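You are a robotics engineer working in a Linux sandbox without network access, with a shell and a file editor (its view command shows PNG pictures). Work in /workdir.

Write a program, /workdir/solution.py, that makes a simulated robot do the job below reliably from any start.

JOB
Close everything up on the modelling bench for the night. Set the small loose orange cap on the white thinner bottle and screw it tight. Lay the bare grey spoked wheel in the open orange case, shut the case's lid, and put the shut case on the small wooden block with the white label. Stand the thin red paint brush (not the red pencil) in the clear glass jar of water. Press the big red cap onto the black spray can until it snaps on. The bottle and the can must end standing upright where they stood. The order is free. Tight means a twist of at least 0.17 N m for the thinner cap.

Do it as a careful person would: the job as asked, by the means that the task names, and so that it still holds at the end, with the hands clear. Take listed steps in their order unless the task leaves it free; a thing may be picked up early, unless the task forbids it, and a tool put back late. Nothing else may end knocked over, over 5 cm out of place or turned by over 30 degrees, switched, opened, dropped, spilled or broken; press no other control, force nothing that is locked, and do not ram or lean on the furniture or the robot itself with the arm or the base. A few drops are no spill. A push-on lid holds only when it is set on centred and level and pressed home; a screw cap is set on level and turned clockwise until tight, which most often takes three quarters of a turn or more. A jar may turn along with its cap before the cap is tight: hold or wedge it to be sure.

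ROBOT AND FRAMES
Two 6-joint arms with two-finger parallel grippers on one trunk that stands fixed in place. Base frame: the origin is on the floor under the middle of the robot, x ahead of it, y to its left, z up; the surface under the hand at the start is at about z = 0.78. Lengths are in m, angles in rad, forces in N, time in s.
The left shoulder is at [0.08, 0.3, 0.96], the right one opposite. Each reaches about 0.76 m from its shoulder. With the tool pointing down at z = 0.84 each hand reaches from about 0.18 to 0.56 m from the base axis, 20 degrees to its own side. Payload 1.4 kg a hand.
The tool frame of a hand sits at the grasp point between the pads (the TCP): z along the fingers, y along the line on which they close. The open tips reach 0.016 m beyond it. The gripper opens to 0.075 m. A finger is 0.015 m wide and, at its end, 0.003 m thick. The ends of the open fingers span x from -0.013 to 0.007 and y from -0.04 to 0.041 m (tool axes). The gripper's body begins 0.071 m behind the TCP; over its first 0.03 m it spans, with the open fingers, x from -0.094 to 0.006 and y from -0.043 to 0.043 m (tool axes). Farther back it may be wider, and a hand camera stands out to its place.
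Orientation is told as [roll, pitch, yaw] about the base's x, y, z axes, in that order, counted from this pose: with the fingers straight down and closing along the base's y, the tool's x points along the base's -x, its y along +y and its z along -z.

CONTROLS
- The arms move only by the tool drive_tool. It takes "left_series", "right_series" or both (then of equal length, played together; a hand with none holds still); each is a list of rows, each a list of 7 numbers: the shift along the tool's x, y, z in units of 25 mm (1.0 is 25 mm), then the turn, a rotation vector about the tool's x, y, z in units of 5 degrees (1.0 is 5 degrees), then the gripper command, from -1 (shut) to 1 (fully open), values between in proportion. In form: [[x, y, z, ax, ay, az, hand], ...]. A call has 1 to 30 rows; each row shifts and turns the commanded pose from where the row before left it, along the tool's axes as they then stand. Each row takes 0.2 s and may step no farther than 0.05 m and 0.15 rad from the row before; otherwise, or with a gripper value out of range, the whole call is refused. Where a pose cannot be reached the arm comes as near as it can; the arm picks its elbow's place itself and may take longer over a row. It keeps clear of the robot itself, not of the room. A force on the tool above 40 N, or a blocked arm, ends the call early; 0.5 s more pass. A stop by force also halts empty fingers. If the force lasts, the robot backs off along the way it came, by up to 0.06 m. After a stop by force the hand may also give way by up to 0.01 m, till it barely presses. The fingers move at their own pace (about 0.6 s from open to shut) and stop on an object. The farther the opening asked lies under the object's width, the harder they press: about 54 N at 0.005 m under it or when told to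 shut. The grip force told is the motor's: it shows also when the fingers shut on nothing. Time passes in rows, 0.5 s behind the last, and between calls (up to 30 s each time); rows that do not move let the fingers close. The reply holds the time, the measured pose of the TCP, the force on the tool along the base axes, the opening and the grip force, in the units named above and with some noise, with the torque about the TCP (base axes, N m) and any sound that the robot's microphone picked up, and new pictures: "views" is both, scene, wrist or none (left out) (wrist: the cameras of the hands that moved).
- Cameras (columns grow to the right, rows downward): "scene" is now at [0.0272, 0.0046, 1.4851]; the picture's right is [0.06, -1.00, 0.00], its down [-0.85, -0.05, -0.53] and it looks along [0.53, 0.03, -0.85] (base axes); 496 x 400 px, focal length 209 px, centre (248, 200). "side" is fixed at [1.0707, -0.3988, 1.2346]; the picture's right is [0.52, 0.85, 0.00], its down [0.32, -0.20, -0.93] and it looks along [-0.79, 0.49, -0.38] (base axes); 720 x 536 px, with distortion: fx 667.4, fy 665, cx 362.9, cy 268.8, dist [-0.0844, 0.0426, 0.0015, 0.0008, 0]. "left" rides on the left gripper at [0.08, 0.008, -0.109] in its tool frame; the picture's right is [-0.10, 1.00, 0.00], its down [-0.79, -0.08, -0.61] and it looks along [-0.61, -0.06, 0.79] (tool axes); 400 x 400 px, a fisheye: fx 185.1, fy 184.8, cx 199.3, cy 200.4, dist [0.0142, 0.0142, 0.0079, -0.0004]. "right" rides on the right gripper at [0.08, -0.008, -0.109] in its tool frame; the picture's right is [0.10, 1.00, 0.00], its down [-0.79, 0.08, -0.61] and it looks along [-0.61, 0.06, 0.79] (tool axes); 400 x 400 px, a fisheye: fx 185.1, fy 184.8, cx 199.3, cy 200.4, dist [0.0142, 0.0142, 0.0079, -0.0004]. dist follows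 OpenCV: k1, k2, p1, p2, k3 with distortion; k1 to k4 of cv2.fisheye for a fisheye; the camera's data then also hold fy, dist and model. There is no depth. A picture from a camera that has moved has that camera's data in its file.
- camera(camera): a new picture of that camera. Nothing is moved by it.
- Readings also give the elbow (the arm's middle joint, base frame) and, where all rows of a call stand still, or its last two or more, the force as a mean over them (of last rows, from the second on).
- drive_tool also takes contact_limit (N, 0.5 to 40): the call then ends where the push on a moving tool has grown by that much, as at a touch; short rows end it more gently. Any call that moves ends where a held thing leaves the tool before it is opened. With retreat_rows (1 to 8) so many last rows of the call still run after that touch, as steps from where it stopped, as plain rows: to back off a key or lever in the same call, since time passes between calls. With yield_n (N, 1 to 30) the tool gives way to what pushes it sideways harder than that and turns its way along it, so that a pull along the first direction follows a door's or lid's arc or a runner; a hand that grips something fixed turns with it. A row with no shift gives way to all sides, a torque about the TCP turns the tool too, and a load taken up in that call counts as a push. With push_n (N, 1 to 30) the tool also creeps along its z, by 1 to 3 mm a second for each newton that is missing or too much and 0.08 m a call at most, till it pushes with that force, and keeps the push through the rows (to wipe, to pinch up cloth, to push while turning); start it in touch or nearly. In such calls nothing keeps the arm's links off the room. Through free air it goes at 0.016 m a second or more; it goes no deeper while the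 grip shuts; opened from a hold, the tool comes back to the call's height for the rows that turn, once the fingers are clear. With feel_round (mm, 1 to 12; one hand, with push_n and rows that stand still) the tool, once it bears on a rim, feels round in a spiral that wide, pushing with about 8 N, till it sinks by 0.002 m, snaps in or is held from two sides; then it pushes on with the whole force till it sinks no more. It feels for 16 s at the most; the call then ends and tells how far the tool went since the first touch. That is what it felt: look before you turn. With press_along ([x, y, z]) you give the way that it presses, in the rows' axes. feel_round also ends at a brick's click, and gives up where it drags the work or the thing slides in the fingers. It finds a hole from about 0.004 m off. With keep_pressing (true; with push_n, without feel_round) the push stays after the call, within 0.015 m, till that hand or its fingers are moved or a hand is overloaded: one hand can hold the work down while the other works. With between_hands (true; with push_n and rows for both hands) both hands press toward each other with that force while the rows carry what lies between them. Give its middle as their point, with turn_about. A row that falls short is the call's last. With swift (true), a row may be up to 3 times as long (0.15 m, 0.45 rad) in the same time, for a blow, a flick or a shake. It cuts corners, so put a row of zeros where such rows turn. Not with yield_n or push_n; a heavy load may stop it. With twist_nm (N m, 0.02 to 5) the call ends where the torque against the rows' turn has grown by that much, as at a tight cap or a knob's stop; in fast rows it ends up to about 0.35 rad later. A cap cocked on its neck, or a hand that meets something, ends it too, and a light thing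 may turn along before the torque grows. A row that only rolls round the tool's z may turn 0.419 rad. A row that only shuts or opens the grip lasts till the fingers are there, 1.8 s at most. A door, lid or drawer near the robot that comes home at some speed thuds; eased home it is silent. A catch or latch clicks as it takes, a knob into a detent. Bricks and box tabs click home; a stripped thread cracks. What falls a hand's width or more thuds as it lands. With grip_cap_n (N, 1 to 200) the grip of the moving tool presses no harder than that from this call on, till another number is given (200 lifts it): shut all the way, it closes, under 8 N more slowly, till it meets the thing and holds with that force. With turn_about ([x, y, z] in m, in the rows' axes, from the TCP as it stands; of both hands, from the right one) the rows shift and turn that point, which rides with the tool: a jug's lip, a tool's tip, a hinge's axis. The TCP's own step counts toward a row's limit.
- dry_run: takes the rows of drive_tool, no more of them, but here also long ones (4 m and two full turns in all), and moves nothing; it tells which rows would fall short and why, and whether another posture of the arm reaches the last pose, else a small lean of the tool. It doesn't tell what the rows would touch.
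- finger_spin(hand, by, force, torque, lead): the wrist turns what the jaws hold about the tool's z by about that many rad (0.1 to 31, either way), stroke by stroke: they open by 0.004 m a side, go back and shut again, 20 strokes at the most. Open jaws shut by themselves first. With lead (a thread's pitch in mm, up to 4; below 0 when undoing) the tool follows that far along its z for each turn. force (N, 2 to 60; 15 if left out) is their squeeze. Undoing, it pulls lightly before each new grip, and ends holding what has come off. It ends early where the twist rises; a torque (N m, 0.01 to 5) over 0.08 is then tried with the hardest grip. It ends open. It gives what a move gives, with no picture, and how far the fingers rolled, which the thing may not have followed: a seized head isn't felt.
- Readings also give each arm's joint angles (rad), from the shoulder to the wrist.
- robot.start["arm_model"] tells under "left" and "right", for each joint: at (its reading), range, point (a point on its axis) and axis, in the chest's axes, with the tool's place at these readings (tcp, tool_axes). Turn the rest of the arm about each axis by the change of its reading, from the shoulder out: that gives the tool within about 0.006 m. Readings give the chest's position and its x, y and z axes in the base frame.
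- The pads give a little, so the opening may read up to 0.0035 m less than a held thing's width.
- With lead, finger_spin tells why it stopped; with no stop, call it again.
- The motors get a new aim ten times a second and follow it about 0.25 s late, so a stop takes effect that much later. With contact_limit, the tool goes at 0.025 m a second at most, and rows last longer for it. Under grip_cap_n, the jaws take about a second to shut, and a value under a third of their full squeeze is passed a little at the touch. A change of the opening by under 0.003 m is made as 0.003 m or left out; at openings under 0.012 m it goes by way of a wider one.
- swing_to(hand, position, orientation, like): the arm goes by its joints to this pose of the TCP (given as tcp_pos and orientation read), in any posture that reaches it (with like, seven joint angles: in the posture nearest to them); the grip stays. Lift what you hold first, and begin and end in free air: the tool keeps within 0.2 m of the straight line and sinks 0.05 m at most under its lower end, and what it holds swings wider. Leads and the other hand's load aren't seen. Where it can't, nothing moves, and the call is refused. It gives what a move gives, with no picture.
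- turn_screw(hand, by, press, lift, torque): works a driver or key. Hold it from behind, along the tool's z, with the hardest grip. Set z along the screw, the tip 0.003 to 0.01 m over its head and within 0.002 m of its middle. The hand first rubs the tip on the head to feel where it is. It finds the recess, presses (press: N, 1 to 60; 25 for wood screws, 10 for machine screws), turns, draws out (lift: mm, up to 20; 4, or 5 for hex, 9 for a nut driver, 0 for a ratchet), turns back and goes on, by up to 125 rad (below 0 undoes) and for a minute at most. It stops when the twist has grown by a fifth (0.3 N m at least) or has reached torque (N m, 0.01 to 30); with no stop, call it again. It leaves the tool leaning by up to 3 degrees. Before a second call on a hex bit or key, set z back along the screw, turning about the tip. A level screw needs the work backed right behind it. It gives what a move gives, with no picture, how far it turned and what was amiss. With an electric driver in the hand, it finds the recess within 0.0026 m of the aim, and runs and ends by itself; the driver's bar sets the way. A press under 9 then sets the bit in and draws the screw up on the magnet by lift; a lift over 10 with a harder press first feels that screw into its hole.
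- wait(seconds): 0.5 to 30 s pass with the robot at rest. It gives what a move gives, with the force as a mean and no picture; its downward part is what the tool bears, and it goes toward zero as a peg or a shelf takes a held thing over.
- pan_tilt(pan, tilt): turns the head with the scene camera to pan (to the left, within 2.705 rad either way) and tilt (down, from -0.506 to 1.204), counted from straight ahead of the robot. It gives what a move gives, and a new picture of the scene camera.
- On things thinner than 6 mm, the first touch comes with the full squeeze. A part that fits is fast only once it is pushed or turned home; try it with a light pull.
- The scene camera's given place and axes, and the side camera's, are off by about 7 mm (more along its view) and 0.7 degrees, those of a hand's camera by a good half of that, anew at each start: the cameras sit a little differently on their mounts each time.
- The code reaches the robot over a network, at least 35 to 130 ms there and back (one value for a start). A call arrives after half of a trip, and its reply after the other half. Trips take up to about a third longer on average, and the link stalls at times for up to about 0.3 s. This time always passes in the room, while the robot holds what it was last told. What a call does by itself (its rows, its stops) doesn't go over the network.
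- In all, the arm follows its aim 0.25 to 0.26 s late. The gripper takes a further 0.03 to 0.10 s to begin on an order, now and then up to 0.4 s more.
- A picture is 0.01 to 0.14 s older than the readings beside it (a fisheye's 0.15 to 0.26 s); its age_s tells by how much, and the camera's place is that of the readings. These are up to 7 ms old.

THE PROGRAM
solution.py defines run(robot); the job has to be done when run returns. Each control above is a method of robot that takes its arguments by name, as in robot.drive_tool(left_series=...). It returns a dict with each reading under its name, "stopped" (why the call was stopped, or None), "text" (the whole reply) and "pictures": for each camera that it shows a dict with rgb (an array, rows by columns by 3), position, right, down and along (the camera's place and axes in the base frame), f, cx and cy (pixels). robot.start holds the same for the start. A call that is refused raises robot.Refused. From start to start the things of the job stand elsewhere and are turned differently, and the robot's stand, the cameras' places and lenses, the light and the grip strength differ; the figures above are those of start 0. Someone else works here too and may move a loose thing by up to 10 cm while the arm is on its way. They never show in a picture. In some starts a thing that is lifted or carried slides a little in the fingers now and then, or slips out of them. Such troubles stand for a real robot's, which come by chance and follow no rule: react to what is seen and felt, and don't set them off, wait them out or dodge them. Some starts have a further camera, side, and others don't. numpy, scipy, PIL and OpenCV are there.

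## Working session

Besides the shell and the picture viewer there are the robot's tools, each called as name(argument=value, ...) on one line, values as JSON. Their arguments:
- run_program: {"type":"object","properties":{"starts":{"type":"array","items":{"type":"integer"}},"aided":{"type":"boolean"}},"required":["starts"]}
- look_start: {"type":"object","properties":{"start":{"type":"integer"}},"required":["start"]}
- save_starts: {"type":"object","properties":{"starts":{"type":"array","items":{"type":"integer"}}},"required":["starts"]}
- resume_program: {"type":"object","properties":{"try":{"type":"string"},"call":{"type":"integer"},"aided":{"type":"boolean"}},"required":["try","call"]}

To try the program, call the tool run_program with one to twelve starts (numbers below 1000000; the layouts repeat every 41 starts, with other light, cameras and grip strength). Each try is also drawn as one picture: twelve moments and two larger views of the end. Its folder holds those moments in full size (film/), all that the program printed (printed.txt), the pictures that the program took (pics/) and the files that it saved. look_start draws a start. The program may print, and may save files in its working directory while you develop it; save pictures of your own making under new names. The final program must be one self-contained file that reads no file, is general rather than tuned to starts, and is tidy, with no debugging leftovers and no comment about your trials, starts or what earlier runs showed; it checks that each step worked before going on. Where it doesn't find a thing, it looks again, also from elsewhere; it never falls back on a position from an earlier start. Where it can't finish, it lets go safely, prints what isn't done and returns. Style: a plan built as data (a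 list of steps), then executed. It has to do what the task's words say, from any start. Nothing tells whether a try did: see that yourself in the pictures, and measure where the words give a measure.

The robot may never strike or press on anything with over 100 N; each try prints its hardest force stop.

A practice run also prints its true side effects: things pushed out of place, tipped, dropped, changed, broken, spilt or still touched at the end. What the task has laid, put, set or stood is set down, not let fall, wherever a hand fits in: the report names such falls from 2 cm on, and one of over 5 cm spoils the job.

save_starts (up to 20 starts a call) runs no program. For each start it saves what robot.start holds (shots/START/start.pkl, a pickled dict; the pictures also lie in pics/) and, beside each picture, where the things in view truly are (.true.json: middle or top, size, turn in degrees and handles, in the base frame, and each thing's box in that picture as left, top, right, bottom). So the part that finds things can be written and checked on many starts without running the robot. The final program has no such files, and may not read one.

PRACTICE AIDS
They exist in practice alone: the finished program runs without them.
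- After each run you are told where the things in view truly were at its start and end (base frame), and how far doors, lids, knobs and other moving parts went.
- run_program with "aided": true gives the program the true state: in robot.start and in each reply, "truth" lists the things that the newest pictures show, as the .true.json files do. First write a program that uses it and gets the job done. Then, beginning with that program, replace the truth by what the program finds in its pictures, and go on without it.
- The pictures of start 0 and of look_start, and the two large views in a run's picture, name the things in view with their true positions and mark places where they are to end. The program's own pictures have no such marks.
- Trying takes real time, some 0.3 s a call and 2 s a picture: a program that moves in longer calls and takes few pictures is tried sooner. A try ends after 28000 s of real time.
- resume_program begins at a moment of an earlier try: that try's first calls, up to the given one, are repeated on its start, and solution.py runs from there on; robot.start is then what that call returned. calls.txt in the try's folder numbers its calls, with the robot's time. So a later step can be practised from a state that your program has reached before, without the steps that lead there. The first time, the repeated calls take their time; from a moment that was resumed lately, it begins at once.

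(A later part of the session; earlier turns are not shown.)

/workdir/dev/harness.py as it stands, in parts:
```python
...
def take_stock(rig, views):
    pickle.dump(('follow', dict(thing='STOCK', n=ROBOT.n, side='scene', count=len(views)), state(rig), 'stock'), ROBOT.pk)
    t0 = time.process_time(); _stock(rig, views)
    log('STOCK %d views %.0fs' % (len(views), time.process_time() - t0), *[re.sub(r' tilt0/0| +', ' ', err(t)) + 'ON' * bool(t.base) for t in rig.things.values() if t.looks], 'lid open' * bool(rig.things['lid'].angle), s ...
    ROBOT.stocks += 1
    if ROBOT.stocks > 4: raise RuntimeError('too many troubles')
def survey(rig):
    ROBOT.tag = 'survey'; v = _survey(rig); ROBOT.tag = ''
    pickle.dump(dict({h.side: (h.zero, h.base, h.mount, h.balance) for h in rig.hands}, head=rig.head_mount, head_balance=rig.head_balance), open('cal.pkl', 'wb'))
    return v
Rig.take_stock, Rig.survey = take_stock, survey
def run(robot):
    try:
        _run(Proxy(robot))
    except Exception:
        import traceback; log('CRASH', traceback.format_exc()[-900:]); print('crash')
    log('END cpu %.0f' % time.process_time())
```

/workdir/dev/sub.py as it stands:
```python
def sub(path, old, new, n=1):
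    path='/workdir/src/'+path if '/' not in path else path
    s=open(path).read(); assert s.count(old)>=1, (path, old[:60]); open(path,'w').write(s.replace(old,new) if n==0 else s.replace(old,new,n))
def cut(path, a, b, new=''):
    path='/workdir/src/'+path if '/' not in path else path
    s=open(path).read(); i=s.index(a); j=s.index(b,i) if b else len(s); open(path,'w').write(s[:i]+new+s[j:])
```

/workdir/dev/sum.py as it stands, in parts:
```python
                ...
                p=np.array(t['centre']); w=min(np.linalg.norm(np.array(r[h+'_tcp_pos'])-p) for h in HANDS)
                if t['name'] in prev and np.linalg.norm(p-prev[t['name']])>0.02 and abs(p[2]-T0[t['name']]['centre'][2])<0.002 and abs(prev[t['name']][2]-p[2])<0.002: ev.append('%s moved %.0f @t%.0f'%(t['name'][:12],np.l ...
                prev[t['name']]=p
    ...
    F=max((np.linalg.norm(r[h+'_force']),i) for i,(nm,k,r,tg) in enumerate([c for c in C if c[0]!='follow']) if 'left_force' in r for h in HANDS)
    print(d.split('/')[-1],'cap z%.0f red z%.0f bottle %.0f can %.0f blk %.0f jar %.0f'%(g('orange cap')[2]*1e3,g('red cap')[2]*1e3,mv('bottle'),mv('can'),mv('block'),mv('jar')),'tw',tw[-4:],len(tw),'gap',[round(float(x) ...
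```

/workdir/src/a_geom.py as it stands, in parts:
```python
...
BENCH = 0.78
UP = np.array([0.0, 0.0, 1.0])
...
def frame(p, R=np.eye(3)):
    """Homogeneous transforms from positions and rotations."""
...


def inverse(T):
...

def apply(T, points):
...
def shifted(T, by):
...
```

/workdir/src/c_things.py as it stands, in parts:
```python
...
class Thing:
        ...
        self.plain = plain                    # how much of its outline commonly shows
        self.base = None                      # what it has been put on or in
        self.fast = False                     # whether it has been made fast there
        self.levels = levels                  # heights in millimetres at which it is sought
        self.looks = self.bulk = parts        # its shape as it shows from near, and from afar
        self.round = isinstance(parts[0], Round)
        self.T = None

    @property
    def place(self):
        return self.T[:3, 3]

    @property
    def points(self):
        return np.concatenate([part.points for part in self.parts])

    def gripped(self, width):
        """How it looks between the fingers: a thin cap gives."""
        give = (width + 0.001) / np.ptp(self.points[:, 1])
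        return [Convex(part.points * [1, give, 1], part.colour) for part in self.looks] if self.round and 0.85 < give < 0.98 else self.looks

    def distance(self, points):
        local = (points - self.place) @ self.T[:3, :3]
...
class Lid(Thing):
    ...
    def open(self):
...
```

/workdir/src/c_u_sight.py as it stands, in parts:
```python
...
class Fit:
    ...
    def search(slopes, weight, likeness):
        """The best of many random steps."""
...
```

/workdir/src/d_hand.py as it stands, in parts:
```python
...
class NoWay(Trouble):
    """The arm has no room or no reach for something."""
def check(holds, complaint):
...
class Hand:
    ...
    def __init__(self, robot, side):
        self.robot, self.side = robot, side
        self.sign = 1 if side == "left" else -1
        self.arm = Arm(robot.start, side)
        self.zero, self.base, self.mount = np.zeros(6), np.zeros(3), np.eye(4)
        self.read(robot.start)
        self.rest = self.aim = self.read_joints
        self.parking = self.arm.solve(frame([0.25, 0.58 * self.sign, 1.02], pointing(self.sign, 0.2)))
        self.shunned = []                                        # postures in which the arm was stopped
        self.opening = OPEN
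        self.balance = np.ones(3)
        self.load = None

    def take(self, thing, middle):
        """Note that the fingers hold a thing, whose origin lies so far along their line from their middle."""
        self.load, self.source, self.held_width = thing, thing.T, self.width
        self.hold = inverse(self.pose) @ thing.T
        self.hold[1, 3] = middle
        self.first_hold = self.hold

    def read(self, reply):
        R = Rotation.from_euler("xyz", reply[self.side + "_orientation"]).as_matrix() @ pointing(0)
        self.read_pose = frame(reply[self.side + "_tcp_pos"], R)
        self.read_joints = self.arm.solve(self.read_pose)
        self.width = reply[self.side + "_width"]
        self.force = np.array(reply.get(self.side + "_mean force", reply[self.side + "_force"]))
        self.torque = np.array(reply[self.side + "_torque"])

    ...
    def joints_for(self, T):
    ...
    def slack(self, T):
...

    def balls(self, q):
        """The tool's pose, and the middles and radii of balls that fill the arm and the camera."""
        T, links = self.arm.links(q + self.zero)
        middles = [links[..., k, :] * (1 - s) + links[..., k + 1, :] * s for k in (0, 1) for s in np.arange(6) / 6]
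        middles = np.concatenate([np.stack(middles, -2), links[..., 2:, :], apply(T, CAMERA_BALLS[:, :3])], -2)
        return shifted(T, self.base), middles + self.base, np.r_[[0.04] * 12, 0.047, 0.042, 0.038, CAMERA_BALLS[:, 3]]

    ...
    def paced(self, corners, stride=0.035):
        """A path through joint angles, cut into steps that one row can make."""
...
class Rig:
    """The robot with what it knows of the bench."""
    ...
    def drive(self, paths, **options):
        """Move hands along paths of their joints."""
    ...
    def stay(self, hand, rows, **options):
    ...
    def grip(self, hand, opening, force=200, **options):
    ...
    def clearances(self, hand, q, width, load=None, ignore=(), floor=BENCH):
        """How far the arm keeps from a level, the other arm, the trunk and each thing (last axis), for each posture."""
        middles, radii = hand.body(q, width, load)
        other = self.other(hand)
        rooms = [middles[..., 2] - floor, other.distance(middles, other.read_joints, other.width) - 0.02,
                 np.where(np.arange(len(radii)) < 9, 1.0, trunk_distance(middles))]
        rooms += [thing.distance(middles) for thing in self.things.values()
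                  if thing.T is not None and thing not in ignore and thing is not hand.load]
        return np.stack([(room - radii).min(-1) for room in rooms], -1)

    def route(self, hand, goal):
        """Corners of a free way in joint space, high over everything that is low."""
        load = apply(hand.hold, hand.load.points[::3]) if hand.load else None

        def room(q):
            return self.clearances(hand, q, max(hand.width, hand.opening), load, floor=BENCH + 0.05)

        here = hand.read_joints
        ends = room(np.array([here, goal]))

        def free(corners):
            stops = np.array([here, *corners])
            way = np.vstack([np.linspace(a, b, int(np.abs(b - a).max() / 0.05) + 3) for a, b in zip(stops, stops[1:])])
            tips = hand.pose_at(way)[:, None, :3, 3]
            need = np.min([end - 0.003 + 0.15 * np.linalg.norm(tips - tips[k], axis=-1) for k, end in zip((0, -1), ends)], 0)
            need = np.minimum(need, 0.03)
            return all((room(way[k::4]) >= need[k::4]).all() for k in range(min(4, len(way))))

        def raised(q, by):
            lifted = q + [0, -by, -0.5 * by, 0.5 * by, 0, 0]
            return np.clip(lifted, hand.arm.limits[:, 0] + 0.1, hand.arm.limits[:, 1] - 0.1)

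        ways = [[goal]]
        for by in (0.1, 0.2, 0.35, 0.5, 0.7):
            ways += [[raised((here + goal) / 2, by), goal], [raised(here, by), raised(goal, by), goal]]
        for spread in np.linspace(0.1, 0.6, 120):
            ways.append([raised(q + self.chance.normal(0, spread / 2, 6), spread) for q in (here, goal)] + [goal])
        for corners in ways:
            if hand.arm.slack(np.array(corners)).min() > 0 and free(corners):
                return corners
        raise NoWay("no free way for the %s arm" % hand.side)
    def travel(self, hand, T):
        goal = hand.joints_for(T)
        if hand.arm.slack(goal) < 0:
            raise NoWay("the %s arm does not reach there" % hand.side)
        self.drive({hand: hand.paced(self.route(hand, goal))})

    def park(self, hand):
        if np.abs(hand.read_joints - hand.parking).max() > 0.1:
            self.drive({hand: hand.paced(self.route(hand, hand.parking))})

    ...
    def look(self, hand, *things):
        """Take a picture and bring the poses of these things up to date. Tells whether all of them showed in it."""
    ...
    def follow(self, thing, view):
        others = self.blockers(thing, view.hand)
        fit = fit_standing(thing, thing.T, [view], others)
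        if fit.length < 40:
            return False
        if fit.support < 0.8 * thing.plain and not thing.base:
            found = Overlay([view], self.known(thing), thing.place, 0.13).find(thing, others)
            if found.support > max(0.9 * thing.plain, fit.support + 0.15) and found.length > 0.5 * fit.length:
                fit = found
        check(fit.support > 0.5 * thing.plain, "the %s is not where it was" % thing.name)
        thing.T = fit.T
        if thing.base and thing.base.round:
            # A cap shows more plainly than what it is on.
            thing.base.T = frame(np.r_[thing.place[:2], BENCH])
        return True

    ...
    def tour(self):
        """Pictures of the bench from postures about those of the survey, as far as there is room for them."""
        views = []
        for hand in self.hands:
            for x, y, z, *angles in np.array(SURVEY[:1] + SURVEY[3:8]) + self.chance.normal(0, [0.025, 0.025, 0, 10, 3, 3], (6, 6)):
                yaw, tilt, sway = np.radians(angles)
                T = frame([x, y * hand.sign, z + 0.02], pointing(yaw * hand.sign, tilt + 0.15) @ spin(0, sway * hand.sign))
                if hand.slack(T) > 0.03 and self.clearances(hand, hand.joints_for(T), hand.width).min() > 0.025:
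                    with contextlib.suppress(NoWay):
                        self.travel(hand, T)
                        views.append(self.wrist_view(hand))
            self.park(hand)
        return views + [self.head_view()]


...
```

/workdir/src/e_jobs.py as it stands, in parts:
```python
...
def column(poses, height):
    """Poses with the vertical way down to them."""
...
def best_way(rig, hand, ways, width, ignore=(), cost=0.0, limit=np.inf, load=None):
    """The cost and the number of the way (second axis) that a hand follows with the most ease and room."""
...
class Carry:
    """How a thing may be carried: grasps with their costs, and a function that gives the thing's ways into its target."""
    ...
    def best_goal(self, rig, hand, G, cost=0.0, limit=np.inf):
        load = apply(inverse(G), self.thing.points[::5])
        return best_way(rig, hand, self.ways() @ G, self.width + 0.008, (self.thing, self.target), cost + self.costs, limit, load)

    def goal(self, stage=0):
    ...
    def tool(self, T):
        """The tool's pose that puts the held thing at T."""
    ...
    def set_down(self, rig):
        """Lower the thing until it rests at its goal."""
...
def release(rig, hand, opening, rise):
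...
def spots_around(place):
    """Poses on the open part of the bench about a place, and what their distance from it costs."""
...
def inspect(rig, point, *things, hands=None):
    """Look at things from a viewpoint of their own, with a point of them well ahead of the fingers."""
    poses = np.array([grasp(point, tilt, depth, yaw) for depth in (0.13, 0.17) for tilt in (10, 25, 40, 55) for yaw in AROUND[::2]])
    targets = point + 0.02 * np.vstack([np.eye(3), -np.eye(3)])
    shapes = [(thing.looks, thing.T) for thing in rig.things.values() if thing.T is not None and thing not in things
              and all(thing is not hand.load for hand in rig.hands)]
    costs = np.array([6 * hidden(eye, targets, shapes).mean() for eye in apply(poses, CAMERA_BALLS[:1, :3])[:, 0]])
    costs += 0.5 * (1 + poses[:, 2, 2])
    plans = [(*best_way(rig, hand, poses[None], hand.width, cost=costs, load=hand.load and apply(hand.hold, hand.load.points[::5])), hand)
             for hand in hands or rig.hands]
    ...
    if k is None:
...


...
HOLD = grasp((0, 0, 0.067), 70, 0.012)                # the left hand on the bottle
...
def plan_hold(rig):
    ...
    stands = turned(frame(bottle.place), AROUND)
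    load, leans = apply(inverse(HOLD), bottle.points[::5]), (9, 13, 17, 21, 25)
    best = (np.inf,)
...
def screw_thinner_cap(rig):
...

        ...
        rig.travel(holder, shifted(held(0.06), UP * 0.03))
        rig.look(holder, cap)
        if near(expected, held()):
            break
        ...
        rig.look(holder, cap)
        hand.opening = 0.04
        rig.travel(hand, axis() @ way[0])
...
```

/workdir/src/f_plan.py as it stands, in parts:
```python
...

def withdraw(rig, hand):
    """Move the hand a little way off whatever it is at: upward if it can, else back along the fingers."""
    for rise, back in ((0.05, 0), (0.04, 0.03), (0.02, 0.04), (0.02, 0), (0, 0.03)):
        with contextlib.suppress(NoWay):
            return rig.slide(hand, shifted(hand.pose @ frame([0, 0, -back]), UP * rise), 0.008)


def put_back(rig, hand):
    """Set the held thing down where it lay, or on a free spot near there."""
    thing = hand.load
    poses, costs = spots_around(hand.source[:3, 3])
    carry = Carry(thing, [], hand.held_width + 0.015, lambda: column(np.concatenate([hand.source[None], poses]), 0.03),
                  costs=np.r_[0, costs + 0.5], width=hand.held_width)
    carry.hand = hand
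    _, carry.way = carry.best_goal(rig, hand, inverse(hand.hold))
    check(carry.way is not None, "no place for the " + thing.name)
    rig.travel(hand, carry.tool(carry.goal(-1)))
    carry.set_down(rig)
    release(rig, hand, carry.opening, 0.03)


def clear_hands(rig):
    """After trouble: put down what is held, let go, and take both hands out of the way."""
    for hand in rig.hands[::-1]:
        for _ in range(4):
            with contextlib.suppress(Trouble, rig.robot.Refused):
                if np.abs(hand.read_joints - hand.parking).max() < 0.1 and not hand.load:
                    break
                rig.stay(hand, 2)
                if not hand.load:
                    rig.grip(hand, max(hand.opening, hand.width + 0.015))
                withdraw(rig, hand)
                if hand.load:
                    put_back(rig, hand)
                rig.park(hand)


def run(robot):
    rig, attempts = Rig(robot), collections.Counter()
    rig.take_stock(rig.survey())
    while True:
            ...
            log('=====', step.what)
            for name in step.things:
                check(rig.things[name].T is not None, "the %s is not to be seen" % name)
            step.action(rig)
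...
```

```bash
cd /workdir; python3 - <<'EOF'
exec(open('/workdir/dev/sub.py').read())
sub('d_hand.py','''    def read(self, reply):
        R = Rot''','''    @property
    def cargo(self):
        """Points of the held thing, in the tool's frame."""
        return apply(self.hold, self.load.outline) if self.load else None

    def read(self, reply):
        R = Rot''')
sub('d_hand.py','''        self.first_hold = self.hold

''','''        self.first_hold, self.trail = self.hold, []

''')
sub('d_hand.py','''        self.load = None

''','''        self.load, self.trail = None, []                         # what it holds, and the postures that it has come through since

''')
sub('c_things.py','''    def gripped(self''','''    @property
    def outline(self):
        """Few points that mark out all of it."""
        return np.concatenate([part.points[::1 + len(part.points) // 30] for part in self.bulk])

    def gripped(self''')
sub('d_hand.py','''if thing.T is not None and thing not in ignore and thing is not hand.load]''','''if thing.T is not None and thing not in ignore and not (hand.load and hand.load in (thing, thing.base))]''')
sub('d_hand.py','''        load = apply(hand.hold, hand.load.points[::3]) if hand.load else None

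        def room(q):
            return self.clearances(hand, q, max(hand.width, hand.opening), load, floor''','''        def room(q):
            return self.clearances(hand, q, max(hand.width, hand.opening), hand.cargo, floor''')
sub('d_hand.py','''        self.drive({hand: hand.paced(self.route(hand, goal))})

''','''        corners = self.route(hand, goal)
        hand.trail += [hand.read_joints, *corners[:-1]]
        self.drive({hand: hand.paced(corners)})

''')
sub('d_hand.py','''        check(fit.support > 0.5 * thing.plain, "the %s is not where it was" % thing.name)
        thing.T = fit.T
''','''        check(fit.support > (0.3 if thing.base else 0.45) * thing.plain, "the %s is not where it was" % thing.name)
        if fit.support > 0.6 * thing.plain:
            thing.T = fit.T
''')
sub('e_jobs.py','''        load = apply(inverse(G), self.thing.points[::5])
        return best_way(rig, hand, self.ways() @ G, self.width + 0.008, (self.thing, self.target), cost + self.costs, limit, load)''','''        ignore = [thing for thing in rig.things.values() if thing is self.target or self.thing in (thing, thing.base)]
        return best_way(rig, hand, self.ways() @ G, self.width + 0.008, ignore, cost + self.costs, limit, apply(inverse(G), self.thing.outline))''')
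sub('e_jobs.py','load=hand.load and apply(hand.hold, hand.load.points[::5])), hand)','load=hand.cargo), hand)')
sub('e_jobs.py','apply(inverse(HOLD), bottle.points[::5])','apply(inverse(HOLD), bottle.outline)')
sub('e_jobs.py','''        rig.look(holder, cap)
        hand.opening = 0.04''','''        hand.opening = 0.04''')
cut('f_plan.py','def withdraw(','def run(','''def withdraw(rig, hand):
    """Move the hand a little way off whatever it is at, upward or back along the fingers, wherever there is most room."""
    poses = [shifted(hand.pose @ frame([0, 0, -back]), UP * rise) for rise, back in ((0.05, 0), (0.04, 0.03), (0.02, 0.04), (0.02, 0))]
    goals = [q for q in hand.joints_for(np.array(poses)) if hand.arm.slack(q) > 0] + [hand.raised(hand.read_joints, 0.08)]
    ways = np.linspace(hand.read_joints, goals, 5)[1:]
    room = np.minimum(rig.clearances(hand, ways, hand.width, hand.cargo, floor=BENCH - 0.03), 0.01).sum((0, 2))
    rig.drive({hand: hand.paced([goals[np.argmax(room - 0.001 * np.arange(len(goals)))]], 0.012)})


def put_back(rig, hand):
    """Set the held thing down where it lay, or on a free spot near there. With no other way, the arm goes back as it came."""
    thing = hand.load
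    poses, costs = spots_around(hand.source[:3, 3])
    carry = Carry(thing, [], hand.held_width + 0.015, lambda: column(np.concatenate([hand.source[None], poses]), 0.03),
                  costs=np.r_[0, costs + 0.5], width=hand.held_width)
    carry.hand = hand
    try:
        _, carry.way = carry.best_goal(rig, hand, inverse(hand.hold))
        if carry.way is None:
            raise NoWay("no place for the " + thing.name)
        rig.travel(hand, carry.tool(carry.goal(-1)))
    except NoWay:
        carry.way = 0
        rig.drive({hand: hand.paced([hand.read_joints, *hand.trail[::-1]])})
    carry.set_down(rig)
    release(rig, hand, carry.opening, 0.03)


def clear_hands(rig):
    """After trouble: put down what is held, let go, and take both hands out of the way."""
    for _ in range(4):
        for hand in rig.hands[::-1]:
            with contextlib.suppress(Trouble, rig.robot.Refused):
                if hand.load or not hand.parked:
                    rig.stay(hand, 2)
                    if not hand.load:
                        rig.grip(hand, max(hand.opening, hand.width + 0.015))
                    withdraw(rig, hand)
                    if hand.load:
                        put_back(rig, hand)
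                    rig.park(hand)


''')
sub('f_plan.py','''            for name in step.things:
''','''            check(not any(hand.load for hand in rig.hands), "the hands are not free")
            for name in step.things:
''')
cut('d_hand.py','''        def raised(q, by):''','''        ways = [[goal]]''')
s=open('/workdir/src/d_hand.py').read()
import re
s=re.sub(r'(?<![\w.])raised\(','hand.raised(',s); open('/workdir/src/d_hand.py','w').write(s)
sub('d_hand.py','''    def balls(self, q):''','''    def raised(self, q, by):
        """A posture with the shoulder and the elbow turned up."""
        return np.clip(q + by * np.array([0, -1, -0.5, 0.5, 0, 0]), self.arm.limits[:, 0] + 0.1, self.arm.limits[:, 1] - 0.1)

    @property
    def parked(self):
        return np.abs(self.read_joints - self.parking).max() < 0.1

    def balls(self, q):''')
sub('d_hand.py','if np.abs(hand.read_joints - hand.parking).max() > 0.1:','if not hand.parked:')
sub('d_hand.py','''                if hand.slack(T) > 0.03 and self.clearances(hand, hand.joints_for(T), hand.width).min() > 0.025:''','''                if hand.slack(T) > 0.03 and self.clearances(hand, hand.joints_for(T), hand.width, hand.cargo).min() > 0.025:''')
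sub('d_hand.py','''            self.park(hand)
        return views''','''            with contextlib.suppress(NoWay):
                self.park(hand)
        return views''')
sub('/workdir/dev/harness.py','''def survey(rig):''','''_locate = Rig.locate; WORTH = {}
def locate(rig, thing, last, views):
    fit = _locate(rig, thing, last, views); WORTH[thing.name] = fit.worth / thing.plain; return fit
Rig.locate = locate
def survey(rig):''')
sub('/workdir/dev/harness.py',"""+ 'ON' * bool(t.base) for""","""+ 'ON' * bool(t.base) + '(%.2f)' % WORTH.get(t.name, 0) for""")
sub('/workdir/dev/sum.py',"""{k:round(v,2) for k,v in low.items() if v<0.8},""","""{k:round(v,2) for k,v in low.items() if v<0.7},'stock',*[n+w for n,w in re.findall(r'\\|(\\w+)[^|(]*\\(([\\d.]+)\\)',re.search('STOCK.*',txt)[0]) if float(w)<0.95],""")
sub('/workdir/dev/sum.py',"if t['name'] in prev and np","if t['name'] in prev and not (t['name'][:9]=='thinner b' and .038<r['left_width']<.047) and np")
sub('/workdir/dev/sum.py',"STOP (?!.*torque)","STOP (?!.*torque|.*snap)")
EOF
dev/build.sh dev; python3 dev/t17.py "[6,23,15]" 1
```

```text
6 r0.3 r2.3* r1.0 r4.9 l0.1 l0.3 0.6
23 r1.8 l0.7* l0.4 r0.6 l0.5 l0.3 0.1
15 r0.1 r1.9 l1.3 l2.3 l0.3 l1.1 0.5
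4.162347078323364
```

run_program(starts=[47,42,43,44,45,46,48,49,50,51,52,64], aided=true)

```text
start 47: the program ran to its end; ended at 507 s after 264 calls; force stops 0; side effects: none; picture: runs/025_start47/film.png
truly, at the start (base frame, m): thinner bottle middle [0.408, -0.1, 0.838], turned 137.0 degrees; grey spoked wheel middle [0.282, -0.145, 0.787], turned -119.0 degrees; parts case top [0.376, 0.034, 0.782], turned 88.0 degrees; parts case lid middle [0.335, 0.036, 0.839], turned to 100.0 degrees (shut 0.0, open 115.0); orange parts case middle [0.376, 0.034, 0.792], turned 88.0 degrees; wooden display base middle [0.525, -0.04, 0.789], turned 0.0 degrees; red paint brush middle [0.313, 0.273, 0.783], turned -164.0 degrees; rinsing jar middle [0.63, 0.039, 0.822], turned 19.0 degrees; spray can middle [0.461, 0.081, 0.869], turned -91.0 degrees; thinner cap middle [0.46, -0.27, 0.787], turned -90.0 degrees; lid middle [0.5, 0.21, 0.806], turned -90.0 degrees; timer dial middle [0.575, -0.385, 0.828], turned to 0.0 degrees (shut 0.0, open 355.0); kitchen timer middle [0.575, -0.385, 0.797], turned -90.0 degrees; black computer mouse middle [0.63, -0.269, 0.801], turned -87.0 degrees; left mouse button middle [0.653, -0.25, 0.81], turned to -0.0 degrees (shut 0.0, open 2.0); steel parts dish middle [0.595, -0.505, 0.801], turned -90.0 degrees
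truly, at the end (base frame, m): thinner bottle middle [0.409, -0.101, 0.838], turned 137.0 degrees; grey spoked wheel middle [0.529, -0.037, 0.806], turned -48.0 degrees; parts case top [0.529, -0.038, 0.799], turned 89.0 degrees; parts case lid middle [0.53, -0.038, 0.822], turned to -0.0 degrees (shut 0.0, open 115.0); orange parts case middle [0.529, -0.038, 0.809], turned 89.0 degrees; wooden display base middle [0.525, -0.04, 0.789], turned 0.0 degrees; red paint brush middle [0.641, 0.021, 0.857], turned 132.0 degrees; rinsing jar middle [0.63, 0.039, 0.822], turned 19.0 degrees; spray can middle [0.46, 0.081, 0.869], turned -90.0 degrees; instruction sheet middle [0.36, -0.67, 0.78], its own corners [[0.267, -0.825, 0.78], [0.474, -0.81, 0.78], [0.453, -0.515, 0.78], [0.246, -0.53, 0.781]], 100% lying open; wooden stirrer middle [0.557, 0.555, 0.781], turned -88.0 degrees; tweezer leg middle [0.537, -0.709, 0.784], turned to -0.0 degrees (shut 0.0, open 6.0); yellow paint brush middle [0.592, 0.541, 0.782], turned -96.0 degrees; steel parts dish middle [0.595, -0.505, 0.801], turned -90.0 degrees; pencil middle [0.6, -0.625, 0.784], turned -2.0 degrees; timer dial middle [0.575, -0.385, 0.828], turned to 0.0 degrees (shut 0.0, open 355.0)
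truly, parts that move: parts case lid turns from 0 (shut) to 115 (open) degrees: 100 at the start, -0 to 101.7 on the way, -0 at the end; timer dial turns from 0 (shut) to 355 (open) degrees: 0 at the start, 0 to 0 on the way, 0 at the end; left mouse button turns from 0 (shut) to 2 (open) degrees: -0 at the start, -0 to -0 on the way, -0 at the end; right mouse button turns from 0 (shut) to 2 (open) degrees: -0 at the start, -0 to -0 on the way, -0 at the end; tweezer leg turns from 0 (shut) to 6 (open) degrees: -0 at the start, -0 to -0 on the way, -0 at the end; lamp head turns from -25 (shut) to 45 (open) degrees: 0 at the start, 0 to 0 on the way, 0 at the end; nipper handle turns from 0 (shut) to 18 (open) degrees: -0 at the start, -0 to -0 on the way, -0 at the end; scroll wheel turns from 0 (shut) to 360 (open) degrees: 0 at the start, 0 to 0 on the way, 0 at the end

start 42: the program ran to its end; ended at 447 s after 235 calls; force stops 0; side effects: none; picture: runs/025_start42/film.png
truly, at the start (base frame, m): thinner bottle middle [0.428, -0.154, 0.838], turned 20.0 degrees; grey spoked wheel middle [0.315, -0.261, 0.787], turned -151.0 degrees; parts case top [0.306, -0.106, 0.782], turned -145.0 degrees; parts case lid middle [0.33, -0.14, 0.839], turned to 100.0 degrees (shut 0.0, open 115.0); orange parts case middle [0.306, -0.106, 0.792], turned -145.0 degrees; wooden display base middle [0.408, 0.062, 0.789], turned -13.0 degrees; red paint brush middle [0.288, 0.19, 0.783], turned 107.0 degrees; rinsing jar middle [0.542, 0.153, 0.819], turned 3.0 degrees; spray can middle [0.391, 0.251, 0.869], turned -120.0 degrees; lid middle [0.5, 0.261, 0.806], turned -90.0 degrees; thinner cap middle [0.46, -0.22, 0.787], turned -90.0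 degrees; timer dial middle [0.575, -0.335, 0.828], turned to 0.0 degrees (shut 0.0, open 355.0); kitchen timer middle [0.575, -0.335, 0.797], turned -90.0 degrees; narrow sprue middle [0.698, 0.257, 0.787], turned -90.0 degrees; black computer mouse middle [0.63, -0.219, 0.801], turned -87.0 degrees; steel parts dish middle [0.595, -0.455, 0.801], turned -90.0 degrees
truly, at the end (base frame, m): thinner bottle middle [0.434, -0.159, 0.838], turned 16.0 degrees; grey spoked wheel middle [0.411, 0.063, 0.806], turned 25.0 degrees; parts case top [0.41, 0.063, 0.799], turned -103.0 degrees; parts case lid middle [0.408, 0.064, 0.822], turned to -0.0 degrees (shut 0.0, open 115.0); orange parts case middle [0.41, 0.063, 0.809], turned -103.0 degrees; wooden display base middle [0.408, 0.062, 0.789], turned -13.0 degrees; red paint brush middle [0.563, 0.154, 0.853], turned 177.0 degrees; rinsing jar middle [0.542, 0.153, 0.819], turned 4.0 degrees; spray can middle [0.391, 0.251, 0.869], turned -120.0 degrees; instruction sheet middle [0.36, -0.62, 0.78], its own corners [[0.267, -0.775, 0.78], [0.474, -0.76, 0.78], [0.453, -0.465, 0.78], [0.246, -0.48, 0.781]], 100% lying open; lid middle [0.391, 0.251, 0.953], turned -62.0 degrees; wooden stirrer middle [0.557, 0.605, 0.781], turned -88.0 degrees; tweezer leg middle [0.537, -0.659, 0.784], turned to -0.0 degrees (shut 0.0, open 6.0); yellow paint brush middle [0.592, 0.591, 0.782], turned -96.0 degrees; pencil middle [0.6, -0.575, 0.784], turned -2.0 degrees; steel parts dish middle [0.595, -0.455, 0.801], turned -90.0 degrees
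truly, parts that move: parts case lid turns from 0 (shut) to 115 (open) degrees: 100 at the start, -0 to 100 on the way, -0 at the end; timer dial turns from 0 (shut) to 355 (open) degrees: 0 at the start, 0 to 0 on the way, 0 at the end; right mouse button turns from 0 (shut) to 2 (open) degrees: -0 at the start, -0 to -0 on the way, -0 at the end; left mouse button turns from 0 (shut) to 2 (open) degrees: -0 at the start, -0 to -0 on the way, -0 at the end; tweezer leg turns from 0 (shut) to 6 (open) degrees: -0 at the start, -0 to -0 on the way, -0 at the end; scroll wheel turns from 0 (shut) to 360 (open) degrees: 0 at the start, 0 to 0 on the way, 0 at the end; lamp head turns from -25 (shut) to 45 (open) degrees: 0 at the start, 0 to 0 on the way, 0 at the end

start 43: the program ran to its end; ended at 557 s after 303 calls; force stops 1, the hardest at 40 N; side effects: none; picture: runs/025_start43/film.png
truly, at the start (base frame, m): thinner bottle middle [0.481, -0.086, 0.838], turned -99.0 degrees; grey spoked wheel middle [0.349, -0.173, 0.787], turned -91.0 degrees; parts case top [0.359, -0.044, 0.782], turned -2.0 degrees; parts case lid middle [0.361, -0.003, 0.839], turned to 100.0 degrees (shut 0.0, open 115.0); orange parts case middle [0.359, -0.044, 0.792], turned -2.0 degrees; wooden display base middle [0.53, 0.048, 0.79], turned -25.0 degrees; red paint brush middle [0.402, 0.256, 0.783], turned 87.0 degrees; rinsing jar middle [0.616, 0.203, 0.822], turned 37.0 degrees; spray can middle [0.329, 0.236, 0.869], turned -127.0 degrees; lid middle [0.5, 0.31, 0.806], turned -90.0 degrees; thinner cap middle [0.46, -0.17, 0.787], turned -90.0 degrees; timer dial middle [0.575, -0.285, 0.828], turned to 0.0 degrees (shut 0.0, open 355.0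); kitchen timer middle [0.575, -0.285, 0.797], turned -90.0 degrees; steel parts dish middle [0.595, -0.405, 0.801], turned -90.0 degrees; black computer mouse middle [0.63, -0.169, 0.801], turned -87.0 degrees; instruction sheet middle [0.36, -0.57, 0.78], its own corners [[0.267, -0.725, 0.78], [0.474, -0.71, 0.78], [0.453, -0.415, 0.78], [0.246, -0.43, 0.781]], 100% lying open
truly, at the end (base frame, m): thinner bottle middle [0.482, -0.087, 0.838], turned -99.0 degrees; grey spoked wheel middle [0.535, 0.044, 0.807], turned -85.0 degrees; parts case top [0.534, 0.046, 0.8], turned -25.0 degrees; parts case lid middle [0.532, 0.045, 0.823], turned to -0.0 degrees (shut 0.0, open 115.0); orange parts case middle [0.533, 0.046, 0.81], turned -25.0 degrees; wooden display base middle [0.53, 0.048, 0.79], turned -25.0 degrees; red paint brush middle [0.636, 0.198, 0.856], turned 168.0 degrees; rinsing jar middle [0.616, 0.203, 0.822], turned 38.0 degrees; spray can middle [0.328, 0.237, 0.869], turned -128.0 degrees; instruction sheet middle [0.36, -0.57, 0.78], its own corners [[0.267, -0.725, 0.78], [0.474, -0.71, 0.78], [0.453, -0.415, 0.78], [0.246, -0.43, 0.781]], 100% lying open; lid middle [0.328, 0.237, 0.953], turned -80.0 degrees; tweezer leg middle [0.537, -0.609, 0.784], turned to -0.0 degrees (shut 0.0, open 6.0); steel tweezers middle [0.543, -0.617, 0.784], turned -90.0 degrees; wooden stirrer middle [0.557, 0.655, 0.781], turned -88.0 degrees; yellow paint brush middle [0.592, 0.641, 0.782], turned -96.0 degrees; pencil middle [0.6, -0.525, 0.784], turned -2.0 degrees
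truly, parts that move: parts case lid turns from 0 (shut) to 115 (open) degrees: 100 at the start, -0 to 100 on the way, -0 at the end; timer dial turns from 0 (shut) to 355 (open) degrees: 0 at the start, 0 to 0 on the way, 0 at the end; right mouse button turns from 0 (shut) to 2 (open) degrees: -0 at the start, -0 to -0 on the way, -0 at the end; tweezer leg turns from 0 (shut) to 6 (open) degrees: -0 at the start, -0 to -0 on the way, -0 at the end; left mouse button turns from 0 (shut) to 2 (open) degrees: -0 at the start, -0 to -0 on the way, -0 at the end; scroll wheel turns from 0 (shut) to 360 (open) degrees: 0 at the start, 0 to 0 on the way, 0 at the end; lamp head turns from -25 (shut) to 45 (open) degrees: 0 at the start, 0 to 0 on the way, 0 at the end
Trouble in the step to lay the wheel in the case: stopped in row 2 (right hand): the force on the tool passed its limit at 40 N (the readings are from after the stop); the commanded pose is now the measured one

start 44: the program ran to its end; ended at 1036 s after 561 calls; force stops 0; side effects: none; picture: runs/025_start44/film.png
truly, at the start (base frame, m): thinner bottle middle [0.472, -0.153, 0.838], turned -60.0 degrees; grey spoked wheel middle [0.32, -0.221, 0.787], turned 12.0 degrees; parts case top [0.325, -0.073, 0.782], turned 1.0 degrees; parts case lid middle [0.324, -0.032, 0.839], turned to 100.0 degrees (shut 0.0, open 115.0); orange parts case middle [0.325, -0.073, 0.792], turned 1.0 degrees; wooden display base middle [0.508, -0.027, 0.789], turned -171.0 degrees; red paint brush middle [0.375, 0.231, 0.783], turned -95.0 degrees; rinsing jar middle [0.699, 0.161, 0.822], turned -97.0 degrees; spray can middle [0.467, 0.148, 0.869], turned 126.0 degrees; lid middle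 [0.5, 0.26, 0.806], turned -90.0 degrees; thinner cap middle [0.46, -0.22, 0.787], turned -90.0 degrees; timer dial middle [0.575, -0.335, 0.828], turned to 0.0 degrees (shut 0.0, open 355.0); kitchen timer middle [0.575, -0.335, 0.797], turned -90.0 degrees; black computer mouse middle [0.63, -0.219, 0.801], turned -87.0 degrees; steel parts dish middle [0.595, -0.455, 0.801], turned -90.0 degrees; right mouse button middle [0.656, -0.235, 0.81], turned to -0.0 degrees (shut 0.0, open 2.0)
truly, at the end (base frame, m): thinner bottle middle [0.481, -0.149, 0.838], turned -55.0 degrees; grey spoked wheel middle [0.516, -0.027, 0.805], turned 74.0 degrees; parts case top [0.516, -0.026, 0.798], turned 9.0 degrees; parts case lid middle [0.516, -0.028, 0.822], turned to -0.0 degrees (shut 0.0, open 115.0); orange parts case middle [0.516, -0.026, 0.808], turned 9.0 degrees; wooden display base middle [0.508, -0.027, 0.789], turned -171.0 degrees; red paint brush middle [0.375, 0.231, 0.782], turned -92.0 degrees; rinsing jar middle [0.699, 0.161, 0.822], turned -97.0 degrees; spray can middle [0.467, 0.148, 0.869], turned 126.0 degrees; lid middle [0.467, 0.148, 0.953], turned -31.0 degrees; instruction sheet middle [0.36, -0.62, 0.78], its own corners [[0.267, -0.775, 0.78], [0.474, -0.76, 0.78], [0.453, -0.465, 0.78], [0.246, -0.48, 0.781]], 100% lying open; narrow sprue middle [0.698, 0.257, 0.787], turned -90.0 degrees; wooden stirrer middle [0.557, 0.605, 0.781], turned -88.0 degrees; tweezer leg middle [0.537, -0.659, 0.784], turned to -0.0 degrees (shut 0.0, open 6.0); yellow paint brush middle [0.592, 0.591, 0.782], turned -96.0 degrees; grey model engine middle [0.724, 0.065, 0.796], turned -88.0 degrees
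truly, parts that move: parts case lid turns from 0 (shut) to 115 (open) degrees: 100 at the start, -0 to 100.1 on the way, -0 at the end; timer dial turns from 0 (shut) to 355 (open) degrees: 0 at the start, 0 to 0 on the way, 0 at the end; right mouse button turns from 0 (shut) to 2 (open) degrees: -0 at the start, -0 to -0 on the way, -0 at the end; left mouse button turns from 0 (shut) to 2 (open) degrees: -0 at the start, -0 to -0 on the way, -0 at the end; tweezer leg turns from 0 (shut) to 6 (open) degrees: -0 at the start, -0 to -0 on the way, -0 at the end; scroll wheel turns from 0 (shut) to 360 (open) degrees: 0 at the start, 0 to 0 on the way, 0 at the end; lamp head turns from -25 (shut) to 45 (open) degrees: 0 at the start, 0 to 0 on the way, 0 at the end
Trouble in the step to set the orange cap on the bottle: the cap does not go over the bottle's rim
Trouble in the step to stand the brush in the jar: the brush does not sit right in the fingers
Trouble in the step to stand the brush in the jar: the brush does not sit right in the fingers
crash

start 45: the program ran to its end; ended at 1013 s after 547 calls; force stops 0; side effects: pencil tipped; pencil was pushed out of place; picture: runs/025_start45/film.png
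truly, at the start (base frame, m): thinner bottle middle [0.426, -0.108, 0.838], turned 92.0 degrees; grey spoked wheel middle [0.312, -0.105, 0.787], turned 10.0 degrees; parts case top [0.341, -0.002, 0.782], turned 135.0 degrees; parts case lid middle [0.312, -0.031, 0.839], turned to 100.0 degrees (shut 0.0, open 115.0); orange parts case middle [0.341, -0.002, 0.792], turned 135.0 degrees; wooden display base middle [0.498, 0.006, 0.789], turned -112.0 degrees; red paint brush middle [0.387, 0.262, 0.783], turned -97.0 degrees; rinsing jar middle [0.614, 0.204, 0.822], turned -82.0 degrees; spray can middle [0.482, 0.21, 0.869], turned -72.0 degrees; lid middle [0.5, 0.31, 0.806], turned -90.0 degrees; thinner cap middle [0.46, -0.17, 0.787], turned -90.0 degrees; timer dial middle [0.575, -0.285, 0.828], turned to 0.0 degrees (shut 0.0, open 355.0); kitchen timer middle [0.575, -0.285, 0.797], turned -90.0 degrees; steel parts dish middle [0.595, -0.405, 0.801], turned -90.0 degrees; black computer mouse middle [0.63, -0.169, 0.801], turned -87.0 degrees; instruction sheet middle [0.36, -0.57, 0.78], its own corners [[0.267, -0.725, 0.78], [0.474, -0.71, 0.78], [0.453, -0.415, 0.78], [0.246, -0.43, 0.781]], 100% lying open
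truly, at the end (base frame, m): thinner bottle middle [0.433, -0.103, 0.838], turned 90.0 degrees; grey spoked wheel middle [0.501, 0.005, 0.806], turned -141.0 degrees; parts case top [0.501, 0.005, 0.799], turned 158.0 degrees; parts case lid middle [0.502, 0.006, 0.822], turned to -0.0 degrees (shut 0.0, open 115.0); orange parts case middle [0.501, 0.005, 0.809], turned 158.0 degrees; wooden display base middle [0.498, 0.006, 0.789], turned -112.0 degrees; red paint brush middle [0.387, 0.262, 0.783], turned -97.0 degrees; rinsing jar middle [0.614, 0.204, 0.822], turned -82.0 degrees; spray can middle [0.481, 0.208, 0.869], turned -76.0 degrees; instruction sheet middle [0.361, -0.57, 0.78], its own corners [[0.267, -0.724, 0.78], [0.474, -0.711, 0.78], [0.456, -0.417, 0.78], [0.248, -0.43, 0.781]], 100% lying open; tweezer leg middle [0.537, -0.609, 0.784], turned to -0.0 degrees (shut 0.0, open 6.0); steel tweezers middle [0.543, -0.617, 0.784], turned -90.0 degrees; wooden stirrer middle [0.557, 0.655, 0.781], turned -88.0 degrees; yellow paint brush middle [0.592, 0.641, 0.782], turned -96.0 degrees; steel parts dish middle [0.595, -0.405, 0.801], turned -90.0 degrees
truly, parts that move: parts case lid turns from 0 (shut) to 115 (open) degrees: 100 at the start, -0 to 100 on the way, -0 at the end; timer dial turns from 0 (shut) to 355 (open) degrees: 0 at the start, 0 to 0 on the way, 0 at the end; right mouse button turns from 0 (shut) to 2 (open) degrees: -0 at the start, -0 to -0 on the way, -0 at the end; tweezer leg turns from 0 (shut) to 6 (open) degrees: -0 at the start, -0 to -0 on the way, -0 at the end; left mouse button turns from 0 (shut) to 2 (open) degrees: -0 at the start, -0 to -0 on the way, -0 at the end; scroll wheel turns from 0 (shut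) to 360 (open) degrees: 0 at the start, 0 to 0 on the way, 0 at the end; lamp head turns from -25 (shut) to 45 (open) degrees: 0 at the start, 0 to 0 on the way, 0 at the end
Trouble in the step to stand the brush in the jar: no way on with the brush
Trouble in the step to stand the brush in the jar: the right arm does not reach there
Trouble in the step to stand the brush in the jar: no way on with the brush

start 46: the program ran to its end; ended at 427 s after 199 calls; force stops 2, the hardest at 44 N; side effects: none; picture: runs/025_start46/film.png
truly, at the start (base frame, m): thinner bottle middle [0.334, -0.187, 0.838], turned 109.0 degrees; grey spoked wheel middle [0.382, -0.336, 0.787], turned -120.0 degrees; parts case top [0.287, -0.102, 0.782], turned 12.0 degrees; parts case lid middle [0.278, -0.062, 0.839], turned to 100.0 degrees (shut 0.0, open 115.0); orange parts case middle [0.287, -0.102, 0.792], turned 12.0 degrees; wooden display base middle [0.503, -0.124, 0.789], turned -174.0 degrees; red paint brush middle [0.251, 0.187, 0.783], turned 82.0 degrees; rinsing jar middle [0.643, 0.07, 0.822], turned -179.0 degrees; spray can middle [0.429, 0.099, 0.869], turned -52.0 degrees; thinner cap middle [0.46, -0.27, 0.787], turned -90.0 degrees; lid middle [0.5, 0.21, 0.806], turned -90.0 degrees; timer dial middle [0.575, -0.385, 0.828], turned to 0.0 degrees (shut 0.0, open 355.0); kitchen timer middle [0.575, -0.385, 0.797], turned -90.0 degrees; black computer mouse middle [0.63, -0.269, 0.801], turned -87.0 degrees; right mouse button middle [0.656, -0.285, 0.81], turned to -0.0 degrees (shut 0.0, open 2.0); left mouse button middle [0.653, -0.25, 0.81], turned to -0.0 degrees (shut 0.0, open 2.0)
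truly, at the end (base frame, m): thinner bottle middle [0.335, -0.187, 0.838], turned 109.0 degrees; grey spoked wheel middle [0.382, -0.336, 0.787], turned -120.0 degrees; parts case top [0.287, -0.102, 0.782], turned 12.0 degrees; parts case lid middle [0.278, -0.062, 0.839], turned to 100.0 degrees (shut 0.0, open 115.0); orange parts case middle [0.287, -0.102, 0.792], turned 12.0 degrees; wooden display base middle [0.503, -0.124, 0.789], turned -174.0 degrees; red paint brush middle [0.251, 0.187, 0.783], turned 82.0 degrees; rinsing jar middle [0.643, 0.07, 0.822], turned -179.0 degrees; spray can middle [0.429, 0.099, 0.869], turned -52.0 degrees; instruction sheet middle [0.36, -0.67, 0.78], its own corners [[0.267, -0.825, 0.78], [0.474, -0.81, 0.78], [0.453, -0.515, 0.78], [0.246, -0.53, 0.781]], 100% lying open; wooden stirrer middle [0.557, 0.555, 0.781], turned -88.0 degrees; tweezer leg middle [0.537, -0.709, 0.784], turned to -0.0 degrees (shut 0.0, open 6.0); yellow paint brush middle [0.592, 0.541, 0.782], turned -96.0 degrees; steel parts dish middle [0.595, -0.505, 0.801], turned -90.0 degrees; pencil middle [0.6, -0.625, 0.784], turned -2.0 degrees; thinner cap middle [0.335, -0.187, 0.895], turned -80.0 degrees
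truly, parts that move: parts case lid turns from 0 (shut) to 115 (open) degrees: 100 at the start, 100 to 100 on the way, 100 at the end; timer dial turns from 0 (shut) to 355 (open) degrees: 0 at the start, 0 to 0 on the way, 0 at the end; right mouse button turns from 0 (shut) to 2 (open) degrees: -0 at the start, -0 to -0 on the way, -0 at the end; left mouse button turns from 0 (shut) to 2 (open) degrees: -0 at the start, -0 to -0 on the way, -0 at the end; scroll wheel turns from 0 (shut) to 360 (open) degrees: 0 at the start, 0 to 0 on the way, 0 at the end; tweezer leg turns from 0 (shut) to 6 (open) degrees: -0 at the start, -0 to -0 on the way, -0 at the end; lamp head turns from -25 (shut) to 45 (open) degrees: 0 at the start, 0 to 0 on the way, 0 at the end
Trouble in the step to lay the wheel in the case: stopped in row 2 (right hand): the force on the tool passed its limit at 44 N (the readings are from after the stop); the commanded pose is now the measured one
Trouble in the step to lay the wheel in the case: stopped in row 2 (right hand): the force on the tool passed its limit at 42 N (the readings are from after the stop); the commanded pose is now the measured one
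Trouble in the step to screw the orange cap tight: no free way for the left arm
Trouble in the step to screw the orange cap tight: no free way for the left arm
crash

start 48: the program ran to its end; ended at 956 s after 500 calls; force stops 0; side effects: thinner tipped; thinner was pushed out of place; picture: runs/025_start48/film.png
truly, at the start (base frame, m): thinner bottle middle [0.487, -0.112, 0.838], turned -145.0 degrees; grey spoked wheel middle [0.314, -0.115, 0.787], turned -81.0 degrees; parts case top [0.344, -0.015, 0.782], turned -47.0 degrees; parts case lid middle [0.374, 0.013, 0.839], turned to 100.0 degrees (shut 0.0, open 115.0); orange parts case middle [0.344, -0.015, 0.792], turned -47.0 degrees; wooden display base middle [0.567, 0.012, 0.79], turned 69.0 degrees; red paint brush middle [0.503, 0.35, 0.783], turned 0.0 degrees; rinsing jar middle [0.708, 0.166, 0.822], turned 13.0 degrees; spray can middle [0.476, 0.167, 0.869], turned -141.0 degrees; thinner cap middle [0.51, -0.22, 0.787], turned -90.0 degrees; lid middle [0.55, 0.26, 0.806], turned -90.0 degrees; timer dial middle [0.625, -0.335, 0.828], turned to 0.0 degrees (shut 0.0, open 355.0); kitchen timer middle [0.625, -0.335, 0.797], turned -90.0 degrees; steel parts dish middle [0.645, -0.455, 0.801], turned -90.0 degrees; black computer mouse middle [0.68, -0.219, 0.801], turned -87.0 degrees; right mouse button middle [0.706, -0.235, 0.81], turned to -0.0 degrees (shut 0.0, open 2.0)
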